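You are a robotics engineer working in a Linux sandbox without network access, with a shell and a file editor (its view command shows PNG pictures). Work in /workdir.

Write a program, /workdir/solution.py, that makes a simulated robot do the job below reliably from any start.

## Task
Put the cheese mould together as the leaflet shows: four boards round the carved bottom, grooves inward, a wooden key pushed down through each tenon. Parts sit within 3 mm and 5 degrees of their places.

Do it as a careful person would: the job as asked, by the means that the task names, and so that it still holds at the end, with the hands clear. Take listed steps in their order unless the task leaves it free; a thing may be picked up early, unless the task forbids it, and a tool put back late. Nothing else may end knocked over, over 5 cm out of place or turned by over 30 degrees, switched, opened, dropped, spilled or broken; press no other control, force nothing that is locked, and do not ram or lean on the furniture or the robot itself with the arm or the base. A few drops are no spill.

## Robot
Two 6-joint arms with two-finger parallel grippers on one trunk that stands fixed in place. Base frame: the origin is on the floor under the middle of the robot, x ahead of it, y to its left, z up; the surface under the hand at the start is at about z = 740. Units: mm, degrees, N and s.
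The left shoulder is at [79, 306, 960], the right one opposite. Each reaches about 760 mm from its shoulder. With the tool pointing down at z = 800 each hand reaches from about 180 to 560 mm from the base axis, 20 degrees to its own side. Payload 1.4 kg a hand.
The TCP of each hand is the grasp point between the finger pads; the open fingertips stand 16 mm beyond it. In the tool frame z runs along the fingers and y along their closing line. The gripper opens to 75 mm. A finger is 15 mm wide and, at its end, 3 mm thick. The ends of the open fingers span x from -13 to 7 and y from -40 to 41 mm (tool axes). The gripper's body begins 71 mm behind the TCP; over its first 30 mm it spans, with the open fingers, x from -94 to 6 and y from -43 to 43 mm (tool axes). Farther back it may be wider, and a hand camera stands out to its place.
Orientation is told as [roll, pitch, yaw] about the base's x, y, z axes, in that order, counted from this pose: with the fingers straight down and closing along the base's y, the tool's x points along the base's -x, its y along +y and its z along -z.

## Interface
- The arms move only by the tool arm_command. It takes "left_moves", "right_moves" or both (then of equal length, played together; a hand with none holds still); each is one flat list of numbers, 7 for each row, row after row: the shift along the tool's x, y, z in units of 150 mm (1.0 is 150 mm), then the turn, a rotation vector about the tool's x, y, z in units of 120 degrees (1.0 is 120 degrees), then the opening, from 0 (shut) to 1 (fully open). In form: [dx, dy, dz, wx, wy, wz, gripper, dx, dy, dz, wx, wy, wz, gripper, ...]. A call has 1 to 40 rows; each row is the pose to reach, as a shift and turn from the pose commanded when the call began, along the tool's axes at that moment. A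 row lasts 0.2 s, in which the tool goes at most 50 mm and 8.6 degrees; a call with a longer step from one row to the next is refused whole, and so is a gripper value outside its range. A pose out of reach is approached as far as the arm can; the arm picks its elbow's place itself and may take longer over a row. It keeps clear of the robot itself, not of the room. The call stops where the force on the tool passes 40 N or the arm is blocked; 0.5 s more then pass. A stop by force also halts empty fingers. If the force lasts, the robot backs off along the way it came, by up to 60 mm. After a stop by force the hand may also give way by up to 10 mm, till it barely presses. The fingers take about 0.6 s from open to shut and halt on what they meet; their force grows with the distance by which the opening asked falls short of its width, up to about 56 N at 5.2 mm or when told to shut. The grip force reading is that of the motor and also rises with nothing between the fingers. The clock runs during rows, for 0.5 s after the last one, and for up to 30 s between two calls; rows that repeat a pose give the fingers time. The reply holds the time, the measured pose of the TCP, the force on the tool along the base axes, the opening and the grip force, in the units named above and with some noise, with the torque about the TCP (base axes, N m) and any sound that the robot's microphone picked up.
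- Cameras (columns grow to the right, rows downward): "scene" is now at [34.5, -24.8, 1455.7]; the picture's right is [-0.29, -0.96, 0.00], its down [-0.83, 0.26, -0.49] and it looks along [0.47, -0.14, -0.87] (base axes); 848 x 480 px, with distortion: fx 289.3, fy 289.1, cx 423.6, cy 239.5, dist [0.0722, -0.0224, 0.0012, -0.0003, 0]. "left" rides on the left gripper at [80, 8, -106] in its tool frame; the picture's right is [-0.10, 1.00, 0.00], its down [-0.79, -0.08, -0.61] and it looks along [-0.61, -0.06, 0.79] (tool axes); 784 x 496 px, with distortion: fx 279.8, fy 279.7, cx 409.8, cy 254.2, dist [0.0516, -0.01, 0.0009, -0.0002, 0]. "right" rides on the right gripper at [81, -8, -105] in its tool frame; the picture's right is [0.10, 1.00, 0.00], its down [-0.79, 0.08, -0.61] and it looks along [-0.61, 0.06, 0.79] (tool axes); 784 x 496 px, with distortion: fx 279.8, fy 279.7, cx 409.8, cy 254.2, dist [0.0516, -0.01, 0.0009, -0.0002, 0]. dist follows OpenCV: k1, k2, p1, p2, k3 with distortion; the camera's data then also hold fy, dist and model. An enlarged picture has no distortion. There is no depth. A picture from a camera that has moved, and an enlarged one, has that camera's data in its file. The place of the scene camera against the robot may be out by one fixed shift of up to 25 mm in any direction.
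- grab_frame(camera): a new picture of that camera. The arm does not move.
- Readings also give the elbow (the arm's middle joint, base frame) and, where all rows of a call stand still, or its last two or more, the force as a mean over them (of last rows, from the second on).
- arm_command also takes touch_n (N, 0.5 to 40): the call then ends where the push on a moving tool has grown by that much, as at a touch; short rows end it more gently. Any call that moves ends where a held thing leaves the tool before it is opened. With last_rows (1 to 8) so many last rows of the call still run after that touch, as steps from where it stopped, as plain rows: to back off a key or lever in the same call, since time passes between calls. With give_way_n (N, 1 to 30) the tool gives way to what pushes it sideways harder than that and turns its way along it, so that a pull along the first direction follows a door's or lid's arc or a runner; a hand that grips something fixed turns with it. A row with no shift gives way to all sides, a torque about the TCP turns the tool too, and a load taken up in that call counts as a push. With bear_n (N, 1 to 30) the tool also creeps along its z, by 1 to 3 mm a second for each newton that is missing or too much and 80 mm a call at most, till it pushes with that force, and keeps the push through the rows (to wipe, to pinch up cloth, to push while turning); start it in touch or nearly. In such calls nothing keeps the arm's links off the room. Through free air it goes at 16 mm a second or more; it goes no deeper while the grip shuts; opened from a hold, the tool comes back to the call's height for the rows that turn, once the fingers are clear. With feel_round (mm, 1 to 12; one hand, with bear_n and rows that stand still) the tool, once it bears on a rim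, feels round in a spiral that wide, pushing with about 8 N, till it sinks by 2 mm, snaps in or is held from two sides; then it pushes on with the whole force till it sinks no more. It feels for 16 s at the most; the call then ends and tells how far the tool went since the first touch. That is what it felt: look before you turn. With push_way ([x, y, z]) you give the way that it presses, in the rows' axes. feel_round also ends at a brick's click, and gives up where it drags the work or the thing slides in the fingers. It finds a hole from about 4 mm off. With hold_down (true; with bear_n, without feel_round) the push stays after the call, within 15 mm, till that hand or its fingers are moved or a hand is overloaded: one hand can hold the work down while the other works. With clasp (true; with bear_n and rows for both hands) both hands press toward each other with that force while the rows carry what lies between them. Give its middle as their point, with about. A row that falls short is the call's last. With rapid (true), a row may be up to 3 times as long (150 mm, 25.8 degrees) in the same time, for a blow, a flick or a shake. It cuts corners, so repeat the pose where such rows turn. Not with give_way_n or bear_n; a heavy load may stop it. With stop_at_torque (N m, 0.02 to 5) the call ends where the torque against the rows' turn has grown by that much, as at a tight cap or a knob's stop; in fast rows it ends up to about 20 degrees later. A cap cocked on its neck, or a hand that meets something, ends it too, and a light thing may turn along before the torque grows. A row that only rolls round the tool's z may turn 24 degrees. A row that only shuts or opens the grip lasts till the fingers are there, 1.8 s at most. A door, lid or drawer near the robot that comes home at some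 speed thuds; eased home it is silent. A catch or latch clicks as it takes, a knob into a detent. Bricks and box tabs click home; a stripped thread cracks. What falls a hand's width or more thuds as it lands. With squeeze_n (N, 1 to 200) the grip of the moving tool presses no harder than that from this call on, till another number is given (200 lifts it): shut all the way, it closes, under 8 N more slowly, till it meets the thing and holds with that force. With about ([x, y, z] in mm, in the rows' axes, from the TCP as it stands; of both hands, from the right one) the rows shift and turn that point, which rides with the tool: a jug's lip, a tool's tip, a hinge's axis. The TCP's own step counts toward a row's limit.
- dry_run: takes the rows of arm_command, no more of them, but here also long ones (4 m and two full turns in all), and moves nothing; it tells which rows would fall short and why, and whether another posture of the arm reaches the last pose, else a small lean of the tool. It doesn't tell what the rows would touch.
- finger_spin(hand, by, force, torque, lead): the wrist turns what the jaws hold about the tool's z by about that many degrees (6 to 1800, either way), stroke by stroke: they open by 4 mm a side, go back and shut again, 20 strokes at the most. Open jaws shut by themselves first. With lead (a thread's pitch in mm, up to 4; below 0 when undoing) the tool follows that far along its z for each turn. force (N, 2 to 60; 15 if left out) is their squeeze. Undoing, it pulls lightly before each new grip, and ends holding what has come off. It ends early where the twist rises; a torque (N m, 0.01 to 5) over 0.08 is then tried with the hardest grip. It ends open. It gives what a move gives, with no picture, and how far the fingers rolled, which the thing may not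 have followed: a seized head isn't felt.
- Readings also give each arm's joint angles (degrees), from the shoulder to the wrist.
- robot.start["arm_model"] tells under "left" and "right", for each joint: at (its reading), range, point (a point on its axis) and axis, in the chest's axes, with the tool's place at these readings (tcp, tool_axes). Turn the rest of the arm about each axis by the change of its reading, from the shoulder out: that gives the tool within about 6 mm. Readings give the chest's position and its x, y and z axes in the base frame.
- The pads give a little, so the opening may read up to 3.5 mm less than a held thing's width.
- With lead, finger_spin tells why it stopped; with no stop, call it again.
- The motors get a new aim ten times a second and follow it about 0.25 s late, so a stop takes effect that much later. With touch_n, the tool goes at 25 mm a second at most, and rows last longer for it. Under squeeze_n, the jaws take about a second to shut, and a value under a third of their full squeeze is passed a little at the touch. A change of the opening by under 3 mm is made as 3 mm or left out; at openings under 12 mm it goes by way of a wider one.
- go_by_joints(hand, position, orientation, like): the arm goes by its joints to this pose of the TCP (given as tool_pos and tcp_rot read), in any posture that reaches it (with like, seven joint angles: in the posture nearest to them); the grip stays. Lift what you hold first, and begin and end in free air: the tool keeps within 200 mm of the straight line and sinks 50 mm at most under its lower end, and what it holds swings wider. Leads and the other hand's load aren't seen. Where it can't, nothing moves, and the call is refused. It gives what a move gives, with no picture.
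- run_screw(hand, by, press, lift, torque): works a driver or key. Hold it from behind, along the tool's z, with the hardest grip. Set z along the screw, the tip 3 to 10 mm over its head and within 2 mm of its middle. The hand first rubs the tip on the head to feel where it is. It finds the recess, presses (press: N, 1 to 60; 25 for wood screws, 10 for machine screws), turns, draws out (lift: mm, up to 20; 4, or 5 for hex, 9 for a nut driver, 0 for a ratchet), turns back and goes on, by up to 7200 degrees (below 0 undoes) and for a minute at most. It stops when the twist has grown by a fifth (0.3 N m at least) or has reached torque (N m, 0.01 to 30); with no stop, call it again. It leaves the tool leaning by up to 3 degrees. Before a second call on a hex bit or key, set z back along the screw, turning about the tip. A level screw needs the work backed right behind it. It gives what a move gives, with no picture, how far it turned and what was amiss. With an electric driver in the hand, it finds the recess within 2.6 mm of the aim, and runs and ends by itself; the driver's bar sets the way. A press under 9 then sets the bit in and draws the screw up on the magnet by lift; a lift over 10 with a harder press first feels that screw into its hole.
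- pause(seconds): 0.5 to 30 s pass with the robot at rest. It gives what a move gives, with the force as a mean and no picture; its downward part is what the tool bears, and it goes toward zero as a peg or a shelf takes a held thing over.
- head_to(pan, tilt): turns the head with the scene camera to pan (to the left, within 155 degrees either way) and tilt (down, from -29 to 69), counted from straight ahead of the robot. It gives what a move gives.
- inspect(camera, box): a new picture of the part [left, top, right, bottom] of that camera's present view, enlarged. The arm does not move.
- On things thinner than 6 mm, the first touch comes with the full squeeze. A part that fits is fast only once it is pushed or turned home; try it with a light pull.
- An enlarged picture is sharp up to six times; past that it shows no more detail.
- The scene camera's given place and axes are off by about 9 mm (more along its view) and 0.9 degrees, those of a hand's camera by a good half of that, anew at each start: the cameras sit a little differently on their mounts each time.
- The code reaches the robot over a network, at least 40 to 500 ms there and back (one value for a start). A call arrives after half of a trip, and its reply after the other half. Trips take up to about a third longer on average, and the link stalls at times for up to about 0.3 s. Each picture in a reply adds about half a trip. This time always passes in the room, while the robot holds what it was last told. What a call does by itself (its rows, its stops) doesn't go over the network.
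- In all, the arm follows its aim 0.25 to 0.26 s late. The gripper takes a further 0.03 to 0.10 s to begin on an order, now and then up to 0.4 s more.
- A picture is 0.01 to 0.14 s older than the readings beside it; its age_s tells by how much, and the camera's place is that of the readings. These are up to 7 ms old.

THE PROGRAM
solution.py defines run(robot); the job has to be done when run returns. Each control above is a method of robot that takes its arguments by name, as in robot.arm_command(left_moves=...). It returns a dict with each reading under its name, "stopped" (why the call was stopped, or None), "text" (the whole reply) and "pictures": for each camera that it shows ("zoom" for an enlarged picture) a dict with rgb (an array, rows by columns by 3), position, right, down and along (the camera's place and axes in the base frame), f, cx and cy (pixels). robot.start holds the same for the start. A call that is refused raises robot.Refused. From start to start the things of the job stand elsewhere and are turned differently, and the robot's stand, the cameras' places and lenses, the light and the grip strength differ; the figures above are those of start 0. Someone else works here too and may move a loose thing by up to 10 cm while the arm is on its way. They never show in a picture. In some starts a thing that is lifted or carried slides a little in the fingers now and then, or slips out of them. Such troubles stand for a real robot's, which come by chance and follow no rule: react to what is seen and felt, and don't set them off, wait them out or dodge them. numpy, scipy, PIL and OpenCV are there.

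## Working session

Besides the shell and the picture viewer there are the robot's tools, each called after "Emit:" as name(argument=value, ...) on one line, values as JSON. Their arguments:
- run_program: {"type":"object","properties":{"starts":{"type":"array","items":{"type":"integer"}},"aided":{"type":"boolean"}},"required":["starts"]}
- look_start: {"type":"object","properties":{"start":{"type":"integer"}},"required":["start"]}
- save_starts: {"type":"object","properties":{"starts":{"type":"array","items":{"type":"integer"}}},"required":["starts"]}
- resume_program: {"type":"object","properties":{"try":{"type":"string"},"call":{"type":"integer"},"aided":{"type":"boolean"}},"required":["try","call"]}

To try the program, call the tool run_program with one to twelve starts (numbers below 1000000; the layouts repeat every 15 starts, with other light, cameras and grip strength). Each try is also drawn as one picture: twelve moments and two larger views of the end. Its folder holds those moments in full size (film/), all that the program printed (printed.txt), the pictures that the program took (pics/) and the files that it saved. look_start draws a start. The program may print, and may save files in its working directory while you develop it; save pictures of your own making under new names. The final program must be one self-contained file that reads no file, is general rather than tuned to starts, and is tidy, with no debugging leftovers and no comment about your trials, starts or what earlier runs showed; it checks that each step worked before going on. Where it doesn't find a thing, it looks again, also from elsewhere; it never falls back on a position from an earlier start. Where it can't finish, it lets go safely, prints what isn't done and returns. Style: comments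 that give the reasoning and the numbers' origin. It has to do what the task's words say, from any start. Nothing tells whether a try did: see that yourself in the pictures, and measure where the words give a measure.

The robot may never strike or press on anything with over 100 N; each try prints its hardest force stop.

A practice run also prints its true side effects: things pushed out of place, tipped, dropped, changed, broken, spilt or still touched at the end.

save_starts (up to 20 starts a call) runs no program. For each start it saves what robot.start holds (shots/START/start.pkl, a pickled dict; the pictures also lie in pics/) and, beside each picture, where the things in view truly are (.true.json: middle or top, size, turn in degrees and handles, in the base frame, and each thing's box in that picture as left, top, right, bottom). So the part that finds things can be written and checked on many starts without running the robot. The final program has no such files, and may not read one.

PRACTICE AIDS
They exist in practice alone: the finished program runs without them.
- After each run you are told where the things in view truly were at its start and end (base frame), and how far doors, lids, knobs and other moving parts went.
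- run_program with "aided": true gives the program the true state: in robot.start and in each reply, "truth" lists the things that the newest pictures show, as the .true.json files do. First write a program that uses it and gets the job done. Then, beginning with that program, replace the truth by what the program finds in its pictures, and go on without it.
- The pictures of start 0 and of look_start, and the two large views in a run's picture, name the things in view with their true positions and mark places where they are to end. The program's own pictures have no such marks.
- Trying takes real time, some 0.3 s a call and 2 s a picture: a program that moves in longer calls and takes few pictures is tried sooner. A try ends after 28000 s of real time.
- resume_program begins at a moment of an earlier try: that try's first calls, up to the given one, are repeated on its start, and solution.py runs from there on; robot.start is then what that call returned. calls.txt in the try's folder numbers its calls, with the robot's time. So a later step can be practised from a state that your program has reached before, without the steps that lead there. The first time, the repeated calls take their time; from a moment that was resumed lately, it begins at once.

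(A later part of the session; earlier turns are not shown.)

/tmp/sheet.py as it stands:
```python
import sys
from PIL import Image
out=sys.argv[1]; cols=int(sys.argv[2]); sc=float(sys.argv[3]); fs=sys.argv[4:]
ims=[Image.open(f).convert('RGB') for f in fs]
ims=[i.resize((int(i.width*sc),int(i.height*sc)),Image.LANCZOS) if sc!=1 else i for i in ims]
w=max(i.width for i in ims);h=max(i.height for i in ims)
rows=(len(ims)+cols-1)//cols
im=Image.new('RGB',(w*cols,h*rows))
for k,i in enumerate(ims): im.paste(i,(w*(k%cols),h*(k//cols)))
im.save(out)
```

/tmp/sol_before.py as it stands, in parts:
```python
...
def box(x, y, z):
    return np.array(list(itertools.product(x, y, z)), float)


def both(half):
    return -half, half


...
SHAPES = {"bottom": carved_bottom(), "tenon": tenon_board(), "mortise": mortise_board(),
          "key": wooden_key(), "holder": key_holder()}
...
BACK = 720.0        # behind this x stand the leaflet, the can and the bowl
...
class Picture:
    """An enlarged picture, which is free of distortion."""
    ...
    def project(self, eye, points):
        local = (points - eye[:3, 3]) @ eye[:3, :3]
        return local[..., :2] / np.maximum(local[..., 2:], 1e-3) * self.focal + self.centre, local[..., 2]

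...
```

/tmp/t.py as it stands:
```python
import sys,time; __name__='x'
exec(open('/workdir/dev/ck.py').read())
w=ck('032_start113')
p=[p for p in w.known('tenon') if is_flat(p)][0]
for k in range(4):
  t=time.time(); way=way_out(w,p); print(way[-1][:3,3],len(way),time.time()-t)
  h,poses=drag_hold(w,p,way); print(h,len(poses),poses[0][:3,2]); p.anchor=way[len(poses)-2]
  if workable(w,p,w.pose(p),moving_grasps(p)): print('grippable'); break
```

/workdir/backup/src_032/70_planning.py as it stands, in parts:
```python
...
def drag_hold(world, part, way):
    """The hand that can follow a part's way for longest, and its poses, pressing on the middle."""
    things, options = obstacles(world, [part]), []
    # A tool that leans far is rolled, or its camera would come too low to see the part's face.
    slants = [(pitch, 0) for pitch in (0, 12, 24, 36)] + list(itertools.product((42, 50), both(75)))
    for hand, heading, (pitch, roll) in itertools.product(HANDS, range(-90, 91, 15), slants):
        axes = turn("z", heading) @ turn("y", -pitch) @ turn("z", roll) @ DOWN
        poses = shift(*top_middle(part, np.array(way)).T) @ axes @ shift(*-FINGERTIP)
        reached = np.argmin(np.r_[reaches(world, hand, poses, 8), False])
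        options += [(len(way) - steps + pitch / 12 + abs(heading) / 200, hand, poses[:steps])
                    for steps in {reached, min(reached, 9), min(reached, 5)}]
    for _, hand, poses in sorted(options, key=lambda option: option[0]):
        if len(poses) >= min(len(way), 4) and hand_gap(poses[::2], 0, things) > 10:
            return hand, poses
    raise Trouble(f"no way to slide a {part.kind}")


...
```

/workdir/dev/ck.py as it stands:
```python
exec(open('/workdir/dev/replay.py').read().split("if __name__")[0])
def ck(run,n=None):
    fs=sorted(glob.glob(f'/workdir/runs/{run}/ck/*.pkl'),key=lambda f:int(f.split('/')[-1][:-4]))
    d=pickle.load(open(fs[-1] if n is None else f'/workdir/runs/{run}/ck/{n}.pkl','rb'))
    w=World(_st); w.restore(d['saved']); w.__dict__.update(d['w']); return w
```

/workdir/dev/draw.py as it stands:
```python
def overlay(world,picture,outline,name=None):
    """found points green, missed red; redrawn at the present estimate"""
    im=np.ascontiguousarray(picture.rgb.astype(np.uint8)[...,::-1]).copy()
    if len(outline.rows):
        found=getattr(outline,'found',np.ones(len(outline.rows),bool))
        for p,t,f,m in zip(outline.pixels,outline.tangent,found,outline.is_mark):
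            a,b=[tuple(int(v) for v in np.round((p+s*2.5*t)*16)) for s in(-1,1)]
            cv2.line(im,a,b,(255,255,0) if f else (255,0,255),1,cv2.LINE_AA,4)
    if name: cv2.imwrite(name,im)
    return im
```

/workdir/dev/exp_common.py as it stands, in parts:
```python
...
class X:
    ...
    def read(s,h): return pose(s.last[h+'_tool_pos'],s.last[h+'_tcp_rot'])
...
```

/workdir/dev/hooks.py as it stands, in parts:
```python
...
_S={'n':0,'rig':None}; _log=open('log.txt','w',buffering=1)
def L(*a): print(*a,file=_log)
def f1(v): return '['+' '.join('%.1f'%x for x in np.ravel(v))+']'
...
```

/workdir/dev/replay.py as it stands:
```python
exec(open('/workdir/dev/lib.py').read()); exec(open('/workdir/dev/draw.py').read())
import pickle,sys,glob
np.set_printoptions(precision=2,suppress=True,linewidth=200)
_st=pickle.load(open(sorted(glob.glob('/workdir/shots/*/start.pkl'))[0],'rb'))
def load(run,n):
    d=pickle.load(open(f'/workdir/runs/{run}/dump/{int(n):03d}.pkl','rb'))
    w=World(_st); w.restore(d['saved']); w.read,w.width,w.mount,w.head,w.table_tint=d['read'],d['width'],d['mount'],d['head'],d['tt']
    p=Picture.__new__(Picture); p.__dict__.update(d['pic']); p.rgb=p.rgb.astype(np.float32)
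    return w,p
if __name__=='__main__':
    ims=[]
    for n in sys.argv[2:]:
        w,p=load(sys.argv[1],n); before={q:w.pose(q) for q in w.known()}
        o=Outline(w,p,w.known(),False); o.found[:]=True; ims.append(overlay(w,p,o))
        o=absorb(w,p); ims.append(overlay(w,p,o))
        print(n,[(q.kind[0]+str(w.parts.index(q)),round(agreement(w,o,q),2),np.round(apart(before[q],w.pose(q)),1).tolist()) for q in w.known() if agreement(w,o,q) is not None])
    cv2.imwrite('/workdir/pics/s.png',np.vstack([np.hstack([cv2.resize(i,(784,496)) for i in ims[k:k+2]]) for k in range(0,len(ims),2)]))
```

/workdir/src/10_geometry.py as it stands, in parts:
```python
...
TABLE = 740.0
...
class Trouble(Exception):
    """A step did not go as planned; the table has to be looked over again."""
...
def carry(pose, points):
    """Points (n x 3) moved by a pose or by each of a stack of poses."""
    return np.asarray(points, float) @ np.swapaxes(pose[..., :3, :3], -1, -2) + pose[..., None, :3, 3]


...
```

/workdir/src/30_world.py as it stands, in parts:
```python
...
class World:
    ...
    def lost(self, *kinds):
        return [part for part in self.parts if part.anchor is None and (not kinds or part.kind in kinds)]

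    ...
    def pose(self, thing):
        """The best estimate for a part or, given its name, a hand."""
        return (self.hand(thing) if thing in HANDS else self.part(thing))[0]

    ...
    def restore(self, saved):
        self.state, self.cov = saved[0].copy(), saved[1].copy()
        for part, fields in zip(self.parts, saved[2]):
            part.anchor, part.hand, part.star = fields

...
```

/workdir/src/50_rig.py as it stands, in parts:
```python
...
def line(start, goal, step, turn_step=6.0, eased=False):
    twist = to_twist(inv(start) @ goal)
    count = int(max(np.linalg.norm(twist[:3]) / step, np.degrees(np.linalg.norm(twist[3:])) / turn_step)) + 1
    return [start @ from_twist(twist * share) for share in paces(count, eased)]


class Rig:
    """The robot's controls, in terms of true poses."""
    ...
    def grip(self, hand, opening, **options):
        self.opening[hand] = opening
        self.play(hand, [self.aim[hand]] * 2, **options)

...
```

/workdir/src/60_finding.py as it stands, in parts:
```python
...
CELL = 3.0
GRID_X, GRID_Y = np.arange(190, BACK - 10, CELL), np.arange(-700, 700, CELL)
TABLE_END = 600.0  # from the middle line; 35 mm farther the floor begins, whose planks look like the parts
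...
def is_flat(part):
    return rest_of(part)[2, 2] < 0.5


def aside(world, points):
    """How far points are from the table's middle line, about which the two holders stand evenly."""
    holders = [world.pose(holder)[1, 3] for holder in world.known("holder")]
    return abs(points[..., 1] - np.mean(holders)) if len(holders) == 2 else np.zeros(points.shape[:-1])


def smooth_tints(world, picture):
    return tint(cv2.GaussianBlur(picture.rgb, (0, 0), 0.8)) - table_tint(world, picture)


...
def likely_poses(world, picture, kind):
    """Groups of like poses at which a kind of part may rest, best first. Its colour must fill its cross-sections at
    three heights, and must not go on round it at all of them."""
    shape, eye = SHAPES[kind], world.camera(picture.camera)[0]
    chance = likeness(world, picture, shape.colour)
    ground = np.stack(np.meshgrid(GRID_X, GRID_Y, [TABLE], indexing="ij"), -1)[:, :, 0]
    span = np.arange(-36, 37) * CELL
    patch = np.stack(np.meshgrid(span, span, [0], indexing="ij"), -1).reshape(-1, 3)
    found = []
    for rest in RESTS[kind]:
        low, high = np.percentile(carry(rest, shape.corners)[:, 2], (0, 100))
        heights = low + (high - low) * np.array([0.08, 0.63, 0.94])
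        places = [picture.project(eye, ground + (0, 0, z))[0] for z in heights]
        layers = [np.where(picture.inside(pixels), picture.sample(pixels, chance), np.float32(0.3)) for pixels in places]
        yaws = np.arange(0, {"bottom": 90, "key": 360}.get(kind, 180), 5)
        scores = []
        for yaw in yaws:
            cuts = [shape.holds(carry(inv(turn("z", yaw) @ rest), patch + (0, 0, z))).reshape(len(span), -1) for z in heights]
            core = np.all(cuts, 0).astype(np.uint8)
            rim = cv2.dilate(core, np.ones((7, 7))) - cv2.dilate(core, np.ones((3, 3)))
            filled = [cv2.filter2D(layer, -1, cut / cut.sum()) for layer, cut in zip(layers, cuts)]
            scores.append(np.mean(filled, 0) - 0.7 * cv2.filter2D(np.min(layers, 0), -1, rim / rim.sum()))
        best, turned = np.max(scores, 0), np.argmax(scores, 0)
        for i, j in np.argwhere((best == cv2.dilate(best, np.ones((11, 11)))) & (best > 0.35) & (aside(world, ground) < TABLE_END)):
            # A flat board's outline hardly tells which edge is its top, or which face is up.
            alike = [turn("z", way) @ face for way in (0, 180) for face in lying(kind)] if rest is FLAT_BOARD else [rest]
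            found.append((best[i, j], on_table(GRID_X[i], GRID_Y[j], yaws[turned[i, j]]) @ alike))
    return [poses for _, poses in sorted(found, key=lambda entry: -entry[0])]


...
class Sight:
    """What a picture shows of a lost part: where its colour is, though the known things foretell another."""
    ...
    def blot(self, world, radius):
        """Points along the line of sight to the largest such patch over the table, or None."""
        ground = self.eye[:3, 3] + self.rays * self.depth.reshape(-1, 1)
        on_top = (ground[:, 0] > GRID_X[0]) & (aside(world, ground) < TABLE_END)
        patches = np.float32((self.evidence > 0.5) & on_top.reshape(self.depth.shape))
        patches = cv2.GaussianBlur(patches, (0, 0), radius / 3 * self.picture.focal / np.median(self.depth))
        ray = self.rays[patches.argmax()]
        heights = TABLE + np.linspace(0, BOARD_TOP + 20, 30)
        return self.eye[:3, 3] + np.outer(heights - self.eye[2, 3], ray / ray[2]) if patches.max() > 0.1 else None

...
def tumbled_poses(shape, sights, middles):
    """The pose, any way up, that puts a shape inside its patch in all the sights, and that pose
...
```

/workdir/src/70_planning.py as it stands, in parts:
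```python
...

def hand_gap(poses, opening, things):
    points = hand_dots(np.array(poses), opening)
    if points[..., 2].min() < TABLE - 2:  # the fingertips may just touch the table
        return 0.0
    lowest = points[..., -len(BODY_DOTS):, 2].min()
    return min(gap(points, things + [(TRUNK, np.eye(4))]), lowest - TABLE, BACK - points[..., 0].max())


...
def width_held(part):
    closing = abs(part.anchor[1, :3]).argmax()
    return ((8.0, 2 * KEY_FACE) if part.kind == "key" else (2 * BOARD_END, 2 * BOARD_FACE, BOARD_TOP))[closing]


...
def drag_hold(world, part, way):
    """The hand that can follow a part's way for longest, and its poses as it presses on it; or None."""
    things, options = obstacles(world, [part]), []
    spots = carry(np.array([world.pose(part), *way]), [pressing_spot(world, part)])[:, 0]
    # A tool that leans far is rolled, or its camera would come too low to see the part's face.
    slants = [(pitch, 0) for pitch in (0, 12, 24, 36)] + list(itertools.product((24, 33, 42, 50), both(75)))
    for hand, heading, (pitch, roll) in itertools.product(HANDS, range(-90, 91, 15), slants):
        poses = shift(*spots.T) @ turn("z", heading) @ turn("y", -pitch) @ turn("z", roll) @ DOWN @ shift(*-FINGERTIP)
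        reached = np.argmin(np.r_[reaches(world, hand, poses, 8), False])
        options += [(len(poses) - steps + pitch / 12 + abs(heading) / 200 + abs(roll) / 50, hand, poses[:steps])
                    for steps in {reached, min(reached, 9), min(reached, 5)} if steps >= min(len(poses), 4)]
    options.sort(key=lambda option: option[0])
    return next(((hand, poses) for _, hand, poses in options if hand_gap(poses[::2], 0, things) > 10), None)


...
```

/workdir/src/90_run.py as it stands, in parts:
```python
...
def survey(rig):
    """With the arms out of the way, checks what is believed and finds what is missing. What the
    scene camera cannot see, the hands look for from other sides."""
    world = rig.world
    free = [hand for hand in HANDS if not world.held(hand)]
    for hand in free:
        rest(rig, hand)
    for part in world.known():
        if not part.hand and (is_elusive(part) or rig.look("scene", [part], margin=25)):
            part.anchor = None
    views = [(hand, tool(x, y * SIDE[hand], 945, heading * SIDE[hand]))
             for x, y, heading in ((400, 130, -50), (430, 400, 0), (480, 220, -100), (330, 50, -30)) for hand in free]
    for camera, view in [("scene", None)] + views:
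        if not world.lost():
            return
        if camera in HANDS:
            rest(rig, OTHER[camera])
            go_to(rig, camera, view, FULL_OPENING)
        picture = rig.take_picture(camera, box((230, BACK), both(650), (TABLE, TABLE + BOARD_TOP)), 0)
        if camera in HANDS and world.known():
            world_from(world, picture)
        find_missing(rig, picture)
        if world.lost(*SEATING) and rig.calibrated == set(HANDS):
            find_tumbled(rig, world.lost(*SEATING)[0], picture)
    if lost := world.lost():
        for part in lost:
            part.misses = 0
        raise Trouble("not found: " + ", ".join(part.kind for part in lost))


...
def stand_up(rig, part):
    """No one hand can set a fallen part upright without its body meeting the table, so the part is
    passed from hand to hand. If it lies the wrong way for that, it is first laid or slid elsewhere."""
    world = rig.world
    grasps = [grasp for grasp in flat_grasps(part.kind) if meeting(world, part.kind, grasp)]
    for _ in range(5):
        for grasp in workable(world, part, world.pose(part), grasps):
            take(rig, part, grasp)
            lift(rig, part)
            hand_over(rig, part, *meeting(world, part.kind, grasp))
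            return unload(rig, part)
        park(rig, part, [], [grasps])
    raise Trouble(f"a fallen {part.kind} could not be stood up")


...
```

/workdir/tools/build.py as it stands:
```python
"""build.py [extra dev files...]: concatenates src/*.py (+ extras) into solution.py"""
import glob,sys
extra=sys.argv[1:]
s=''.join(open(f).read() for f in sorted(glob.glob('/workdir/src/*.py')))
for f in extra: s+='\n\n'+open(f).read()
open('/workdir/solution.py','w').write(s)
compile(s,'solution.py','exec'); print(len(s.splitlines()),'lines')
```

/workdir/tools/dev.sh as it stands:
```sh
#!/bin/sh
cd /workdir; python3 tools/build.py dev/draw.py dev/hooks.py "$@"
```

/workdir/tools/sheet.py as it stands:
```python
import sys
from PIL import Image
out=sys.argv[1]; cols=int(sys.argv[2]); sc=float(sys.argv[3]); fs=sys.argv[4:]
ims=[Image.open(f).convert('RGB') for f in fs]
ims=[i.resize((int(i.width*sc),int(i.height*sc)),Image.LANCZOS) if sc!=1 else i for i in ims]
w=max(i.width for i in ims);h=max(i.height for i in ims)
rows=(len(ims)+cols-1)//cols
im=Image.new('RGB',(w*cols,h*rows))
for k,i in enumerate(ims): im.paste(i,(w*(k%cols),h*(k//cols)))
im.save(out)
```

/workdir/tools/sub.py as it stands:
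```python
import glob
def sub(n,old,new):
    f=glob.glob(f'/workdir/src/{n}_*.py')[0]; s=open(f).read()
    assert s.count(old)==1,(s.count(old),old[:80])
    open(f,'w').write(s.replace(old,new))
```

```bash
cd /workdir; cat > dev/t_tum.py <<'EOF'
import sys,time; __name__='x'
exec(open('/workdir/dev/ck.py').read())
def tum(run,n):
    d=pickle.load(open(f'/workdir/runs/{run}/tum/{int(n):03d}.pkl','rb'))
    w=World(_st); w.restore(d['saved']); w.__dict__.update(d['w']); ss=[]
    for e in d['sights']:
        s=Sight.__new__(Sight); p=Picture.__new__(Picture); p.__dict__.update(e['pic']); p.rgb=p.rgb.astype(np.float32)
        s.picture,s.eye,s.depth,s.evidence=p,e['eye'],e['depth'],e['evidence']; ss.append(s)
    return w,SHAPES[d['kind']],ss,d['middles']
def show(s,shape,pose):
    a=cv2.cvtColor(s.picture.rgb.astype(np.uint8),cv2.COLOR_RGB2BGR); b=cv2.applyColorMap((127+127*s.evidence).astype(np.uint8),cv2.COLORMAP_JET)
    for e in shape.edges[~shape.is_mark]:
        px=s.picture.project(s.eye,carry(pose,e))[0].round().astype(int)
        for im in(a,b): cv2.line(im,tuple(px[0]),tuple(px[1]),(255,255,255),1)
    return np.hstack([cv2.resize(i,(560,350)) for i in(a,b)])
if len(sys.argv)>2:
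    ims=[]
    for n in sys.argv[2:]:
        w,shape,ss,mid=tum(sys.argv[1],n); P=tumbled_poses(shape,ss,mid); print(n,len(ss),carry(P[0],[shape.middle]),P[0][2,:3])
        ims+=[show(s,shape,P[0]) for s in ss]
    cv2.imwrite('/workdir/pics/s.png',np.vstack(ims))
EOF
python3 dev/t_tum.py 035_start113 13 21 32
```

```text
13 1 [[702.25 223.24 740.69]] [-0.26 -0.12  0.96]
21 1 [[588.01 283.83 859.22]] [ 0.4  -0.73  0.56]
32 1 [[648.63 325.32 936.64]] [ 0.61  0.79 -0.06]
```

View /workdir/pics/s.png

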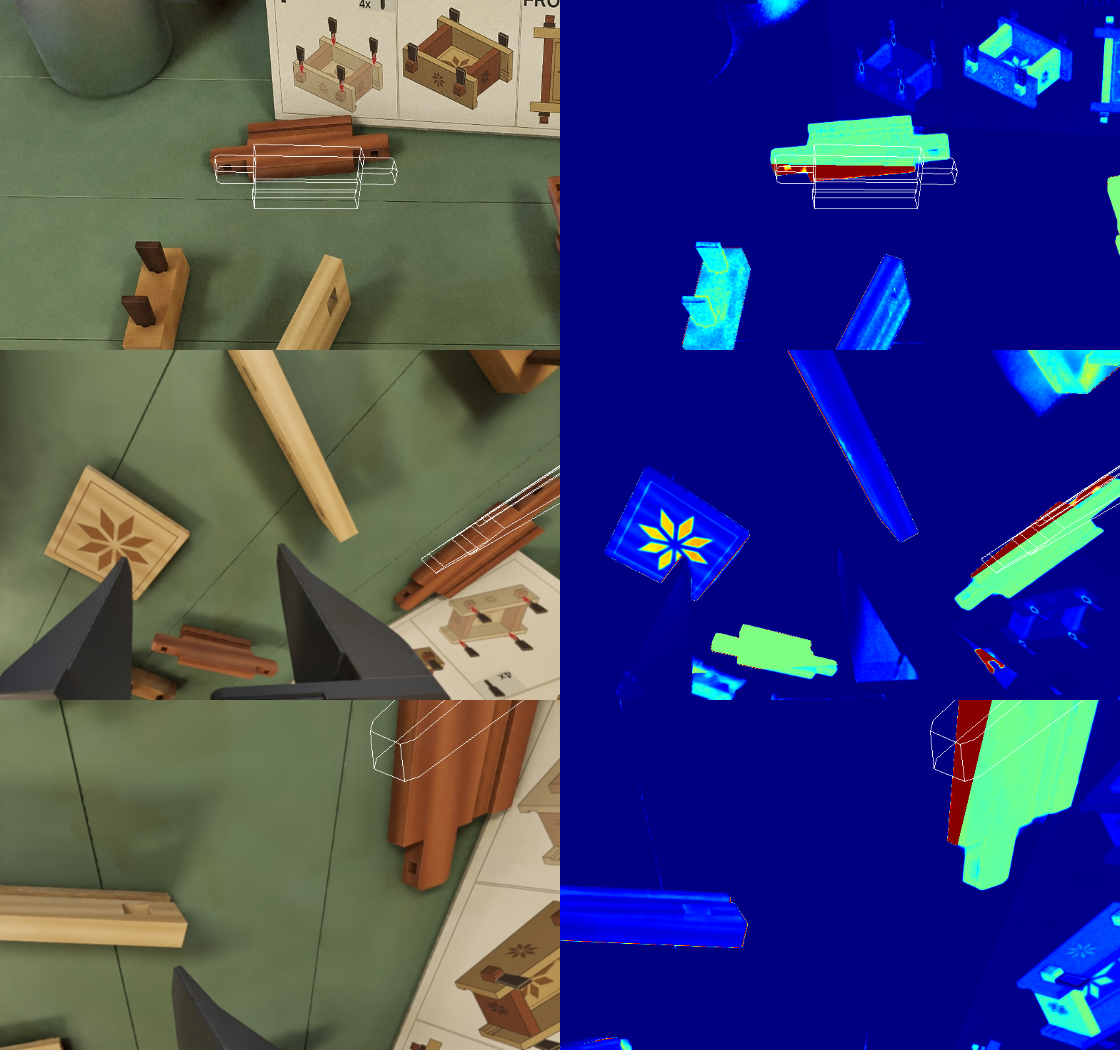

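```bash
cd /workdir; cat > /tmp/e.py <<'EOF'
exec(open('/workdir/tools/sub.py').read())
sub(60,'np.arange(190, BACK - 10, CELL)','np.arange(190, BACK + 50, CELL)')
sub(60,'''def smooth_tints(''','''def is_searched(world, points):
    """The things at the back look like parts, so only the last one missing is sought among them."""
    back = BACK - 10 if len(world.lost()) > 1 else GRID_X[-1]
    return (points[..., 0] >= GRID_X[0]) & (points[..., 0] < back) & (aside(world, points) < TABLE_END)


def smooth_tints(''')
sub(60,'(aside(world, ground) < TABLE_END)):','is_searched(world, ground)):')
sub(60,'''        ground = self.eye[:3, 3] + self.rays * self.depth.reshape(-1, 1)
        on_top = (ground[:, 0] > GRID_X[0]) & (aside(world, ground) < TABLE_END)
        patches = np.float32((self.evidence > 0.5) & on_top.reshape(self.depth.shape))
''','''        ground = self.eye[:3, 3] + self.rays * self.depth.reshape(-1, 1)
        patches = np.float32((self.evidence > 0.5) & is_searched(world, ground).reshape(self.depth.shape))
''')
sub(70,'''def hand_gap(poses, opening, things):''','''def hand_gap(poses, opening, things, back=BACK):''')
sub(70,'lowest - TABLE, BACK - points[..., 0].max())','lowest - TABLE, back - points[..., 0].max())')
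sub(70,'''    options.sort(key=lambda option: option[0])
    return next(((hand, poses) for _, hand, poses in options if hand_gap(poses[::2], 0, things) > 10), None)
''','''    for _, hand, poses in sorted(options, key=lambda option: option[0]):
        if hand_gap(poses[::2], 0, things, max(BACK, spots[0, 0] + 22)) > 10:  # where the part lies, nothing stands
            return hand, poses
    return None
''')
sub(90,'box((230, BACK), both(650)','box((230, GRID_X[-1]), both(650)')
EOF
python3 /tmp/e.py; sh tools/dev.sh; sed -i 's/^for k in range(4)/p.anchor=shift(16,0)@p.anchor\nfor k in range(4)/' /tmp/t.py; python3 /tmp/t.py; cat >> dev/hooks.py <<'EOF'
_sv=survey
def survey(rig):
    try: _sv(rig); _S['nf']=0
    except Trouble:
        _S['nf']=_S.get('nf',0)+1
        if _S['nf']>2: raise SystemExit
        raise
_run3=run
def run(robot):
    try: _run3(robot)
    except SystemExit: print('DEV STOP')
EOF
sh tools/dev.sh
```

```text
2368 lines
[540.45 127.09 749.  ] 16 0.2818262577056885
left 9 [ 0.53  0.14 -0.84]
[540.45 223.09 749.  ] 8 0.24099016189575195
left 9 [ 0.41  0.   -0.91]
grippable
2379 lines
```

Emit:
resume_program(try="032_start113", call=120)

```text
start 113: the program ran to its end; ended at 919 s after 658 calls; force stops 0; side effects: none; picture: runs/036_start113/film.png
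truly, at the start (base frame, mm): carved mould bottom middle [552.0, 62.0, 751.0], turned 173.0 degrees; tenon board middle [630.0, 267.0, 772.0], turned -98.0 degrees; mortise board middle [458.0, 194.0, 772.0], turned -18.0 degrees; tenon board middle [570.0, -79.0, 772.0], turned 14.0 degrees; mortise board middle [467.0, -298.0, 772.0], turned 90.0 degrees; wooden key middle [502.0, 345.0, 773.0], turned -90.0 degrees; wooden key middle [562.0, 345.0, 773.0], turned -90.0 degrees; wooden key middle [562.0, -245.0, 773.0], turned -90.0 degrees
truly, at the end (base frame, mm): carved mould bottom middle [367.0, 2.0, 751.0], turned 177.0 degrees; tenon board middle [300.0, 6.0, 772.0], turned -93.0 degrees; mortise board middle [370.0, 69.0, 772.0], turned 176.0 degrees; tenon board middle [434.0, -3.0, 772.0], turned 88.0 degrees; mortise board middle [364.0, -66.0, 772.0], turned -4.0 degrees; wooden key middle [438.0, 77.0, 794.0], turned 177.0 degrees; wooden key middle [304.0, 87.0, 794.0], turned -3.0 degrees; wooden key middle [296.0, -76.0, 794.0], turned -3.0 degrees; wooden key middle [431.0, -84.0, 794.0], turned -3.0 degrees
in drag pic 17: Looking again: a tenon is not where it was.
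in stand_up pic 65: Looking again: a fallen tenon could not be stood up.
in set_down pic 171: Looking again: the left arm stopped: stopped in row 4 (left hand): the held thing left the tool; the commanded pose is now the measured one.
The mould is together.
real 898 s, 309 pictures
```

```bash
cd /workdir; cp runs/036_start113/log.txt logs/036_start113.txt; grep -v "^  mv\|^  pic\|CHECK\|>> key\|>> mort\|>> ten\|>> home" logs/036_start113.txt | cut -c1-150 | head -70
```

```text
SECURE
SURVEY
STAND_UP tenon1@[766.6 237.2 749.0]
PARK tenon1@[766.6 237.2 749.0]
DRAG tenon1@[766.6 237.2 749.0]
TROUBLE a tenon is not where it was in drag
SECURE
SURVEY
STAND_UP tenon1@[729.4 243.8 749.0]
PARK tenon1@[729.4 243.8 749.0]
DRAG tenon1@[729.4 243.8 749.0]
PARK tenon1@[697.4 235.9 749.0]
DRAG tenon1@[697.4 235.9 749.0]
PARK tenon1@[678.4 236.4 749.0]
DRAG tenon1@[678.4 236.4 749.0]
PARK tenon1@[629.9 263.7 749.0]
DRAG tenon1@[629.9 263.7 749.0]
PARK tenon1@[608.0 249.8 749.0]
TAKE tenon1@[608.0 249.8 749.0] left c7.9 o75
  >> held off [1.2 0.0 0.2][0.0 0.1 0.0]
LIFT tenon1@[609.4 251.6 749.3]
SET_DOWN tenon1@[603.6 251.3 781.0]
RELEASE tenon1@[410.2 398.7 748.5]
TROUBLE a fallen tenon could not be stood up in stand_up
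SECURE
SURVEY
STAND_UP tenon1@[410.0 399.4 749.0]
TAKE tenon1@[410.0 399.4 749.0] left c0.0 o75
  >> held off [0.4 0.0 0.2][-0.0 -0.2 0.0]
LIFT tenon1@[408.9 399.2 749.0]
HAND_OVER tenon1@[407.0 399.2 787.2] right c0.0 o40
  >> held off [-0.4 0.0 -0.6][0.0 0.1 0.0]
UNLOAD tenon1@[382.4 -1.7 917.8]
PARK tenon1@[382.4 -1.7 917.8]
SET_DOWN tenon1@[382.4 -1.7 917.8]
RELEASE tenon1@[380.0 -300.3 740.3]
FIND_GROOVE tenon1@[380.5 -300.9 740.0]
FIND_GROOVE tenon2@[568.8 -75.4 740.0]
FIND_GROOVE mortise3@[455.5 198.2 740.0]
FIND_GROOVE mortise4@[466.5 -294.9 740.0]
TAKE tenon1@[380.5 -300.9 740.0] right c0.2 o38
  >> held off [-0.8 -0.0 -0.9][-0.0 -0.3 0.0]
LIFT tenon1@[379.3 -302.0 740.0]
SEAT_TENON_BOARD tenon1@[374.5 -302.7 780.0] [296.6 6.3 740.0]
RELEASE tenon1@[297.7 5.8 739.4]
PARK tenon2@[568.9 -76.2 740.0]
TAKE tenon2@[568.9 -76.2 740.0] right c2.2 o38
  >> held off [1.2 0.0 1.2][0.0 0.1 0.0]
LIFT tenon2@[568.8 -76.6 740.0]
SET_DOWN tenon2@[564.4 -78.6 770.8]
RELEASE tenon2@[531.2 -90.6 739.2]
TAKE tenon2@[530.9 -90.6 740.0] right c1.2 o38
  >> held off [2.6 0.0 -0.9][0.0 0.2 0.0]
LIFT tenon2@[530.9 -91.5 740.0]
SEAT_TENON_BOARD tenon2@[528.2 -92.7 775.1] [431.8 -0.9 740.0]
RELEASE tenon2@[430.2 -2.2 739.9]
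TAKE mortise4@[465.9 -296.5 740.0] right c0.9 o38
  >> held off [0.5 0.0 -0.5][0.0 -0.0 0.0]
LIFT mortise4@[465.4 -297.1 740.0]
SEAT_MORTISE_BOARD mortise4@[459.2 -298.1 775.6] [359.9 -64.7 740.0]
RELEASE mortise4@[361.9 -64.5 740.2]
PARK mortise3@[455.3 195.6 740.0]
TAKE mortise3@[455.3 195.6 740.0] left c0.0 o38
  >> held off [-0.3 0.0 -1.2][0.0 -0.2 0.0]
LIFT mortise3@[455.5 196.4 740.0]
SET_DOWN mortise3@[453.2 196.8 774.3]
TROUBLE the left arm stopped: stopped in row 4 (left hand): the held thing left the tool; the commanded pose is now the measured one in set_down
SECURE
SURVEY
STAND_UP mortise3@[446.8 187.6 749.0]
```

```bash
cd /workdir; python3 - <<'EOF'
exec(open('/workdir/tools/sub.py').read())
sub(90,'''    for _ in range(5):
        for grasp in workable''','''    for _ in range(8):
        for grasp in workable''')
EOF
cat > dev/exp_drop2.py <<'EOF'
# dev only: lets parts fall at a random row after a pick, to test the recovery
_rng=np.random.default_rng(int(_os.getcwd().split('start')[-1])); _S['drops']={'key':0,'board':0}; _S['due']=None
_lift=lift
def lift(rig,part):
    k='key' if part.kind=='key' else 'board'; _S['due']=None
    if not is_flat(part) and _S['drops'][k]<(1 if k=='key' else 2) and _rng.random()<(0.3 if k=='key' else 0.35):
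        _S['due']=[part,int(_rng.integers(4,11) if _rng.random()<.6 else _rng.integers(11,22)),k]
    _lift(rig,part)
_play2=Rig.play
def _p2(self,hand,poses,**k):
    d=_S['due']
    if d and d[0].hand==hand:
        if len(poses)>d[1]:
            part,n,kk=d; _S['due']=None; _S['drops'][kk]+=1
            if n: _play2(self,hand,poses[:n],**k)
            L('DROP',part.kind,f1(self.world.pose(part)[:3,3])); print('DROP',part.kind,f1(self.world.pose(part)[:3,3]))
            self.opening[hand]=width_held(part)+6
            _play2(self,hand,(list(poses[n:n+2])+[poses[min(n+1,len(poses)-1)]]*3)); self.grip(hand,0); raise Trouble('dropped')
        d[1]-=len(poses)
    _play2(self,hand,poses,**k)
Rig.play=_p2
EOF
sh tools/dev.sh dev/exp_drop2.py; rm -rf backup/src_036; cp -r src backup/src_036; df -h /workdir | tail -1; du -sh runs
```

```text
2402 lines
/dev/vda        252G   18G   64G  22% /
16G	runs
```

Emit:
run_program(starts=[118,119,120,121,122,123,124,125])

```text
start 118: the program ran to its end; ended at 957 s after 633 calls; force stops 0; side effects: none; picture: runs/037_start118/film.png
truly, at the start (base frame, mm): carved mould bottom middle [520.0, 105.0, 751.0], turned -52.0 degrees; tenon board middle [496.0, 368.0, 772.0], turned 7.0 degrees; mortise board middle [380.0, 566.0, 772.0], turned -144.0 degrees; tenon board middle [305.0, 56.0, 772.0], turned 177.0 degrees; mortise board middle [595.0, -102.0, 772.0], turned 117.0 degrees; wooden key middle [452.0, 445.0, 773.0], turned -90.0 degrees; wooden key middle [512.0, 445.0, 773.0], turned -90.0 degrees; wooden key middle [452.0, -145.0, 773.0], turned -90.0 degrees; wooden key middle [512.0, -145.0, 773.0], turned -90.0 degrees
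truly, at the end (base frame, mm): carved mould bottom middle [350.0, 44.0, 751.0], turned -88.0 degrees; tenon board middle [283.0, 44.0, 772.0], turned -88.0 degrees; mortise board middle [348.0, 113.0, 772.0], turned -178.0 degrees; tenon board middle [417.0, 47.0, 772.0], turned 92.0 degrees; mortise board middle [353.0, -22.0, 772.0], turned 2.0 degrees; wooden key middle [414.0, 129.0, 794.0], turned -178.0 degrees; wooden key middle [280.0, 125.0, 794.0], turned 2.0 degrees; wooden key middle [420.0, -34.0, 794.0], turned -178.0 degrees; wooden key middle [286.0, -37.0, 794.0], turned -178.0 degrees
DROP tenon [326.4 355.9 863.0]
in seat_tenon_board pic 71: Looking again: dropped.
DROP tenon [412.6 299.9 861.0]
in seat_tenon_board pic 91: Looking again: dropped.
DROP key [393.3 195.7 846.6]
in seat_key pic 245: Looking again: dropped.
The mould is together.
real 1245 s, 311 pictures

start 119: the program ran to its end; ended at 920 s after 724 calls; force stops 0; side effects: none; picture: runs/037_start119/film.png
truly, at the start (base frame, mm): carved mould bottom middle [604.0, 188.0, 751.0], turned 21.0 degrees; tenon board middle [312.0, 114.0, 772.0], turned -13.0 degrees; mortise board middle [383.0, 484.0, 772.0], turned 11.0 degrees; tenon board middle [434.0, -35.0, 772.0], turned 160.0 degrees; mortise board middle [559.0, -123.0, 772.0], turned 5.0 degrees; wooden key middle [452.0, 395.0, 773.0], turned -90.0 degrees; wooden key middle [512.0, 395.0, 773.0], turned -90.0 degrees; wooden key middle [452.0, -195.0, 773.0], turned -90.0 degrees; wooden key middle [512.0, -195.0, 773.0], turned -90.0 degrees
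truly, at the end (base frame, mm): carved mould bottom middle [348.0, -1.0, 751.0], turned 4.0 degrees; tenon board middle [415.0, 3.0, 772.0], turned 94.0 degrees; mortise board middle [343.0, 66.0, 772.0], turned -176.0 degrees; tenon board middle [281.0, -7.0, 772.0], turned -86.0 degrees; mortise board middle [353.0, -69.0, 772.0], turned 4.0 degrees; wooden key middle [408.0, 84.0, 794.0], turned -176.0 degrees; wooden key middle [339.0, 87.0, 749.0], turned -168.0 degrees; wooden key middle [421.0, -78.0, 794.0], turned -176.0 degrees; wooden key middle [287.0, -88.0, 794.0], turned -176.0 degrees
in drag pic 55: Looking again: a bottom is not where it was.
DROP tenon [337.4 175.6 858.8]
in seat_tenon_board pic 86: Looking again: dropped.
in set_down pic 103: Looking again: the left arm stopped: stopped in row 8 (left hand): the held thing left the tool; the commanded pose is now the measured one.
DROP tenon [555.5 -299.0 774.5]
in seat_tenon_board pic 135: Looking again: dropped.
in lift pic 179: Looking again: the right arm stopped: stopped in row 4 (right hand): the held thing left the tool; the commanded pose is now the measured one.
DROP key [386.3 133.7 845.5]
in seat_key pic 296: Looking again: dropped.
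The mould is together.
real 1257 s, 355 pictures

start 120: the program ran to its end; ended at 795 s after 667 calls; force stops 0; side effects: none; picture: runs/037_start120/film.png
truly, at the start (base frame, mm): carved mould bottom middle [509.0, -181.0, 751.0], turned -113.0 degrees; tenon board middle [634.0, 181.0, 772.0], turned -130.0 degrees; mortise board middle [302.0, 206.0, 772.0], turned 133.0 degrees; tenon board middle [319.0, -359.0, 772.0], turned 144.0 degrees; mortise board middle [615.0, -516.0, 772.0], turned -99.0 degrees; wooden key middle [452.0, 145.0, 773.0], turned -90.0 degrees; wooden key middle [512.0, 145.0, 773.0], turned -90.0 degrees; wooden key middle [452.0, -445.0, 773.0], turned -90.0 degrees; wooden key middle [512.0, -445.0, 773.0], turned -90.0 degrees
truly, at the end (base frame, mm): carved mould bottom middle [347.0, -47.0, 751.0], turned -92.0 degrees; tenon board middle [414.0, -50.0, 772.0], turned 87.0 degrees; mortise board middle [350.0, 21.0, 772.0], turned 177.0 degrees; tenon board middle [280.0, -44.0, 772.0], turned -92.0 degrees; mortise board middle [344.0, -114.0, 772.0], turned -3.0 degrees; wooden key middle [278.0, -125.0, 794.0], turned 178.0 degrees; wooden key middle [283.0, 37.0, 794.0], turned 178.0 degrees; wooden key middle [411.0, -131.0, 794.0], turned 177.0 degrees; wooden key middle [418.0, 31.0, 794.0], turned -3.0 degrees
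DROP tenon [633.6 182.5 771.9]
in set_down pic 77: Looking again: dropped.
in seat_mortise_board pic 158: Looking again: the right arm stopped: stopped in row 7 (right hand): the held thing left the tool; the commanded pose is now the measured one.
DROP key [509.9 -415.2 829.1]
in seat_key pic 250: Looking again: dropped.
The mould is together.
real 1139 s, 332 pictures

start 121: the program ran to its end; ended at 932 s after 759 calls; force stops 0; side effects: none; picture: runs/037_start121/film.png
truly, at the start (base frame, mm): carved mould bottom middle [488.0, -62.0, 751.0], turned 164.0 degrees; tenon board middle [315.0, 146.0, 772.0], turned 106.0 degrees; mortise board middle [573.0, 249.0, 772.0], turned 26.0 degrees; tenon board middle [446.0, -340.0, 772.0], turned -10.0 degrees; mortise board middle [627.0, 46.0, 772.0], turned -102.0 degrees; wooden key middle [502.0, 345.0, 773.0], turned -90.0 degrees; wooden key middle [562.0, 345.0, 773.0], turned -90.0 degrees; wooden key middle [502.0, -245.0, 773.0], turned -90.0 degrees; wooden key middle [562.0, -245.0, 773.0], turned -90.0 degrees
truly, at the end (base frame, mm): carved mould bottom middle [348.0, 5.0, 751.0], turned -178.0 degrees; tenon board middle [281.0, 2.0, 772.0], turned -88.0 degrees; mortise board middle [351.0, -64.0, 772.0], turned 2.0 degrees; tenon board middle [416.0, 5.0, 772.0], turned 92.0 degrees; mortise board middle [345.0, 72.0, 772.0], turned -178.0 degrees; wooden key middle [412.0, 86.0, 794.0], turned -177.0 degrees; wooden key middle [278.0, 83.0, 794.0], turned 4.0 degrees; wooden key middle [419.0, -76.0, 794.0], turned -178.0 degrees; wooden key middle [285.0, -79.0, 794.0], turned -177.0 degrees
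DROP tenon [335.4 158.4 858.4]
in seat_tenon_board pic 77: Looking again: dropped.
DROP mortise [503.8 157.6 841.9]
in seat_mortise_board pic 144: Looking again: dropped.
The mould is together.
real 1295 s, 357 pictures

start 122: the program ran to its end; ended at 653 s after 307 calls; force stops 0; side effects: none; picture: runs/037_start122/film.png
truly, at the start (base frame, mm): carved mould bottom middle [444.0, -95.0, 751.0], turned 167.0 degrees; tenon board middle [604.0, -27.0, 772.0], turned -57.0 degrees; mortise board middle [424.0, 125.0, 772.0], turned -156.0 degrees; tenon board middle [610.0, -410.0, 772.0], turned 54.0 degrees; mortise board middle [496.0, -236.0, 772.0], turned 8.0 degrees; wooden key middle [502.0, 295.0, 773.0], turned -90.0 degrees; wooden key middle [562.0, 295.0, 773.0], turned -90.0 degrees; wooden key middle [502.0, -295.0, 773.0], turned -90.0 degrees; wooden key middle [562.0, -295.0, 773.0], turned -90.0 degrees
truly, at the end (base frame, mm): carved mould bottom middle [368.0, -18.0, 751.0], turned 177.0 degrees; tenon board middle [604.0, -27.0, 772.0], turned -57.0 degrees; mortise board middle [332.0, 202.0, 772.0], turned 164.0 degrees; tenon board middle [224.0, -37.0, 749.0], turned -83.0 degrees; mortise board middle [496.0, -236.0, 772.0], turned 8.0 degrees; wooden key middle [502.0, 295.0, 773.0], turned -90.0 degrees; wooden key middle [562.0, 295.0, 773.0], turned -90.0 degrees; wooden key middle [502.0, -295.0, 773.0], turned -90.0 degrees; wooden key middle [562.0, -295.0, 773.0], turned -90.0 degrees
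DROP tenon [603.3 -399.2 773.8]
in seat_tenon_board pic 58: Looking again: dropped.
in seat_tenon_board pic 77: Looking again: the right arm stopped: stopped in row 4 (right hand): the held thing left the tool; the commanded pose is now the measured one.
in park pic 91: Looking again: no way to slide a tenon.
in park pic 102: Looking again: no way to slide a tenon.
in park pic 113: Looking again: no way to slide a tenon.
in park pic 124: Looking again: no way to slide a tenon.
in park pic 135: Looking again: no way to slide a tenon.
in park pic 146: Looking again: no way to slide a tenon.
in park pic 157: Looking again: no way to slide a tenon.
in park pic 168: Looking again: no way to slide a tenon.
in park pic 179: Looking again: no way to slide a tenon.
in park pic 190: Looking again: no way to slide a tenon.
in park pic 201: Looking again: no way to slide a tenon.
in park pic 212: Looking again: no way to slide a tenon.
Not in place: 2 of the tenon boards, 2 of the mortise boards, 4 of the keys
real 1241 s, 223 pictures

start 123: the program ran to its end; ended at 1325 s after 871 calls; force stops 0; side effects: none; picture: runs/037_start123/film.png
truly, at the start (base frame, mm): carved mould bottom middle [478.0, -124.0, 751.0], turned 144.0 degrees; tenon board middle [607.0, -182.0, 772.0], turned -100.0 degrees; mortise board middle [520.0, 27.0, 772.0], turned 179.0 degrees; tenon board middle [406.0, -319.0, 772.0], turned -155.0 degrees; mortise board middle [535.0, -441.0, 772.0], turned -171.0 degrees; wooden key middle [502.0, 95.0, 773.0], turned -90.0 degrees; wooden key middle [562.0, 95.0, 773.0], turned -90.0 degrees; wooden key middle [502.0, -495.0, 773.0], turned -90.0 degrees; wooden key middle [562.0, -495.0, 773.0], turned -90.0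 degrees
truly, at the end (base frame, mm): carved mould bottom middle [352.0, -18.0, 751.0], turned 178.0 degrees; tenon board middle [419.0, -21.0, 772.0], turned 87.0 degrees; mortise board middle [349.0, -87.0, 772.0], turned -2.0 degrees; tenon board middle [285.0, -18.0, 772.0], turned -92.0 degrees; mortise board middle [355.0, 49.0, 772.0], turned 178.0 degrees; wooden key middle [423.0, 59.0, 794.0], turned 178.0 degrees; wooden key middle [282.0, -99.0, 794.0], turned 178.0 degrees; wooden key middle [288.0, 64.0, 794.0], turned -2.0 degrees; wooden key middle [415.0, -103.0, 794.0], turned 177.0 degrees
DROP tenon [413.1 -307.6 800.7]
in seat_tenon_board pic 92: Looking again: dropped.
DROP tenon [381.9 -174.1 860.7]
in seat_tenon_board pic 110: Looking again: dropped.
in seat_mortise_board pic 177: Looking again: the left arm stopped: stopped in row 4 (left hand): the held thing left the tool; the commanded pose is now the measured one.
in hand_over pic 196: Looking again: the left arm stopped: stopped in row 1 (left hand): the held thing left the tool; the commanded pose is now the measured one.
DROP key [446.9 -352.4 862.0]
in seat_key pic 332: Looking again: dropped.
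The mould is together.
real 1641 s, 414 pictures

start 124: the program ran to its end; ended at 629 s after 527 calls; force stops 0; side effects: none; picture: runs/037_start124/film.png
truly, at the start (base frame, mm): carved mould bottom middle [479.0, -79.0, 751.0], turned -67.0 degrees; tenon board middle [518.0, 94.0, 772.0], turned 28.0 degrees; mortise board middle [581.0, 298.0, 772.0], turned 143.0 degrees; tenon board middle [560.0, -222.0, 772.0], turned -163.0 degrees; mortise board middle [464.0, -342.0, 772.0], turned -4.0 degrees; wooden key middle [502.0, 195.0, 773.0], turned -90.0 degrees; wooden key middle [562.0, 195.0, 773.0], turned -90.0 degrees; wooden key middle [502.0, -395.0, 773.0], turned -90.0 degrees; wooden key middle [562.0, -395.0, 773.0], turned -90.0 degrees
truly, at the end (base frame, mm): carved mould bottom middle [360.0, 7.0, 751.0], turned -86.0 degrees; tenon board middle [427.0, 10.0, 772.0], turned 94.0 degrees; mortise board middle [354.0, 73.0, 772.0], turned -177.0 degrees; tenon board middle [293.0, 2.0, 772.0], turned -86.0 degrees; mortise board middle [365.0, -61.0, 772.0], turned 4.0 degrees; wooden key middle [420.0, 91.0, 794.0], turned -176.0 degrees; wooden key middle [287.0, 83.0, 794.0], turned -176.0 degrees; wooden key middle [298.0, -79.0, 794.0], turned 4.0 degrees; wooden key middle [433.0, -70.0, 794.0], turned 4.0 degrees
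DROP key [542.4 189.7 824.0]
in seat_key pic 177: Looking again: dropped.
The mould is together.
real 935 s, 260 pictures

start 125: the program ran to its end; ended at 928 s after 592 calls; force stops 0; side effects: none; picture: runs/037_start125/film.png
truly, at the start (base frame, mm): carved mould bottom middle [468.0, -47.0, 751.0], turned 16.0 degrees; tenon board middle [594.0, 119.0, 772.0], turned -19.0 degrees; mortise board middle [374.0, 128.0, 772.0], turned -175.0 degrees; tenon board middle [335.0, 64.0, 772.0], turned -175.0 degrees; mortise board middle [668.0, -200.0, 772.0], turned 94.0 degrees; wooden key middle [452.0, 245.0, 773.0], turned -90.0 degrees; wooden key middle [512.0, 245.0, 773.0], turned -90.0 degrees; wooden key middle [452.0, -345.0, 773.0], turned -90.0 degrees; wooden key middle [512.0, -345.0, 773.0], turned -90.0 degrees
truly, at the end (base frame, mm): carved mould bottom middle [370.0, 6.0, 751.0], turned 10.0 degrees; tenon board middle [594.0, 119.0, 772.0], turned -19.0 degrees; mortise board middle [261.0, 329.0, 772.0], turned -104.0 degrees; tenon board middle [261.0, -1.0, 749.0], turned -64.0 degrees; mortise board middle [668.0, -200.0, 772.0], turned 94.0 degrees; wooden key middle [452.0, 245.0, 773.0], turned -90.0 degrees; wooden key middle [512.0, 245.0, 773.0], turned -90.0 degrees; wooden key middle [452.0, -345.0, 773.0], turned -90.0 degrees; wooden key middle [512.0, -345.0, 773.0], turned -90.0 degrees
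in seat_tenon_board pic 69: Looking again: the left arm stopped: stopped in row 7 (left hand): the held thing left the tool; the commanded pose is now the measured one.
DROP tenon [253.0 15.3 798.9]
in set_down pic 86: Looking again: dropped.
in take pic 108: Looking again: the right arm stopped: row 3 (row 3: the arm would meet the robot's body; short by 5.0 mm and 0.0 degrees).
in take pic 122: Looking again: the right arm stopped: row 4 (row 4: the arm would meet the robot's body; short by 6.0 mm and 0.0 degrees).
in take pic 142: Looking again: the right arm stopped: row 3 (row 3: the arm would meet the robot's body; short by 5.0 mm and 0.0 degrees).
in take pic 156: Looking again: the right arm stopped: row 3 (row 3: the arm would meet the robot's body; short by 5.0 mm and 0.0 degrees).
in take pic 176: Looking again: the right arm stopped: row 3 (row 3: the arm would meet the robot's body; short by 4.0 mm and 0.0 degrees).
in take pic 190: Looking again: the right arm stopped: row 3 (row 3: the arm would meet the robot's body; short by 5.0 mm and 0.0 degrees).
in take pic 210: Looking again: the right arm stopped: row 3 (row 3: the arm would meet the robot's body; short by 6.0 mm and 0.0 degrees).
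in take pic 224: Looking again: the right arm stopped: row 3 (row 3: the arm would meet the robot's body; short by 5.0 mm and 0.0 degrees).
in take pic 244: Looking again: the right arm stopped: row 3 (row 3: the arm would meet the robot's body; short by 6.0 mm and 0.0 degrees).
in take pic 258: Looking again: the right arm stopped: row 3 (row 3: the arm would meet the robot's body; short by 5.0 mm and 0.0 degrees).
in take pic 278: Looking again: the right arm stopped: row 3 (row 3: the arm would meet the robot's body; short by 5.0 mm and 0.0 degrees).
in take pic 292: Looking again: the right arm stopped: row 3 (row 3: the arm would meet the robot's body; short by 6.0 mm and 0.0 degrees).
Not in place: 2 of the tenon boards, 2 of the mortise boards, 4 of the keys
real 1089 s, 309 pictures
```

```bash
cd /workdir; for s in 118 119 120 121 122 123 124 125; do cp runs/037_start$s/log.txt logs/037_start$s.txt; done; grep -v "^  mv" logs/037_start119.txt | awk '/DROP key/{f=1} f' | grep -v ">> key" | cut -c1-140 | grep -v "^  pic.*\(left\|right\)" | head -70
```

```text
DROP key [386.3 133.7 845.5]
TROUBLE dropped in seat_key
CHECKPOINT 620
SECURE
SURVEY
  pic 297 scene b0:0.98 t1:0.96 t2:0.94 m3:0.91 m4:0.88 h6:0.78 k7:0.79
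  pic 298 scene b0:0.98 t1:0.96 m3:0.83 m4:0.83 h6:0.77 k7:0.83
  pic 299 scene b0:0.98 t2:0.92 m3:0.93 m4:0.92
  pic 300 scene b0:0.98 t1:0.95 t2:0.93 m3:0.92 m4:0.93 h6:0.92 k7:0.79 k9:0.91
  pic 301 scene b0:0.98 t1:0.95 t2:0.92 m3:0.92 m4:0.92 k7:0.79
  pic 302 scene h5:0.94
  pic 303 scene t1:0.93 m3:0.83 h6:0.94 k9:0.93 k10:0.92
  pic 304 scene b0:0.98 t1:0.95 m3:0.83 m4:0.83 k7:0.83
  pic 305 scene b0:0.87 t1:0.93 m3:0.83 h6:0.94 k9:0.93 k10:0.92
  pic 306 scene t1:0.94 m3:0.83 h6:0.94 k9:0.93 k10:0.92
  pic 308 scene h5:0.96 k8:0.23
  pic 309 scene h5:0.94 k8:0.19
  pic 310 scene b0:0.98 t1:0.95 m3:0.83 m4:0.83 h6:0.94 k7:0.83 k8:0.21 k9:0.93 k10:0.92
  pic 311 scene b0:0.98 t2:0.92 m3:0.90 m4:0.92 k8:0.69
  pic 312 scene b0:0.98 t1:0.76 t2:0.89 m3:0.92 m4:0.91 k8:0.35
CHECKPOINT 639
TAKE key9@[454.3 -200.1 741.7] right c0.0 o30
  pic 313 scene b0:0.98 t1:0.95 t2:0.93 m3:0.93 m4:0.93 h6:0.92 k7:0.78 k8:0.65 k9:0.91
  >> held off [-0.1 0.0 0.2][0.0 0.0 0.0]
LIFT key9@[453.9 -200.1 741.7]
SEAT_KEY key9@[451.7 -200.9 779.7] [424.4 -81.7 762.9]
  pic 318 scene b0:0.98 t1:0.95 t2:0.93 m3:0.92 m4:0.93 h6:0.92 k7:0.78 k8:0.57
RELEASE key9@[425.1 -81.7 762.1]
CHECKPOINT 674
TAKE key10@[514.5 -201.1 741.6] right c0.0 o30
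  pic 329 scene b0:0.98 t1:0.94 t2:0.93 m3:0.93 m4:0.93 h6:0.92 k7:0.79 k8:0.56 k9:0.81
  >> held off [-1.4 0.0 -0.2][0.0 0.0 0.0]
LIFT key10@[514.6 -201.1 741.6]
SEAT_KEY key10@[511.6 -202.6 778.0] [290.5 -89.5 762.9]
  pic 334 scene b0:0.98 t1:0.88 t2:0.92 m3:0.92 m4:0.92 k7:0.79 k8:0.48
RELEASE key10@[290.2 -90.0 761.6]
CHECKPOINT 710
SECURE
SURVEY
  pic 345 scene b0:0.98 t1:0.95 t2:0.94 m3:0.90 m4:0.88 h6:0.78 k7:0.79 k8:0.46 k10:0.89
  pic 346 scene b0:0.98 t1:0.95 m3:0.83 m4:0.83 h6:0.77 k7:0.83 k9:0.85
  pic 347 scene b0:0.98 t2:0.94 m3:0.93 m4:0.92 k8:0.65 k10:0.90
  pic 348 scene b0:0.98 t1:0.94 t2:0.93 m3:0.87 m4:0.93 h6:0.92 k7:0.78 k8:0.61 k9:0.79 k10:0.85
  pic 349 scene b0:0.98 t1:0.94 t2:0.92 m3:0.93 m4:0.92 k7:0.79 k8:0.63 k9:0.81 k10:0.85
  pic 350 scene h5:0.94
  pic 351 scene t1:0.93 m3:0.83 h6:0.95 k9:0.85
  pic 352 scene b0:0.98 t1:0.94 m3:0.83 m4:0.83 k7:0.83 k9:0.81
  pic 353 scene b0:0.98 t2:0.86 m3:0.92 m4:0.92 k8:0.61
  pic 353 scene b0:0.98 t2:0.86 m3:0.92 m4:0.92 k8:0.68
  pic 354 scene b0:0.98 t1:0.95 m3:0.83 m4:0.83 h6:0.95 k7:0.83 k9:0.83
  pic 355 scene b0:0.98 t1:0.76 t2:0.89 m3:0.92 m4:0.91 k10:0.90
```

```bash
cd /workdir; R=runs/037_start119/ov; python3 tools/sheet.py pics/s.png 2 0.8 $R/311.jpg $R/353.jpg $R/354.jpg $R/355.jpg
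```

```text
(no output)
```

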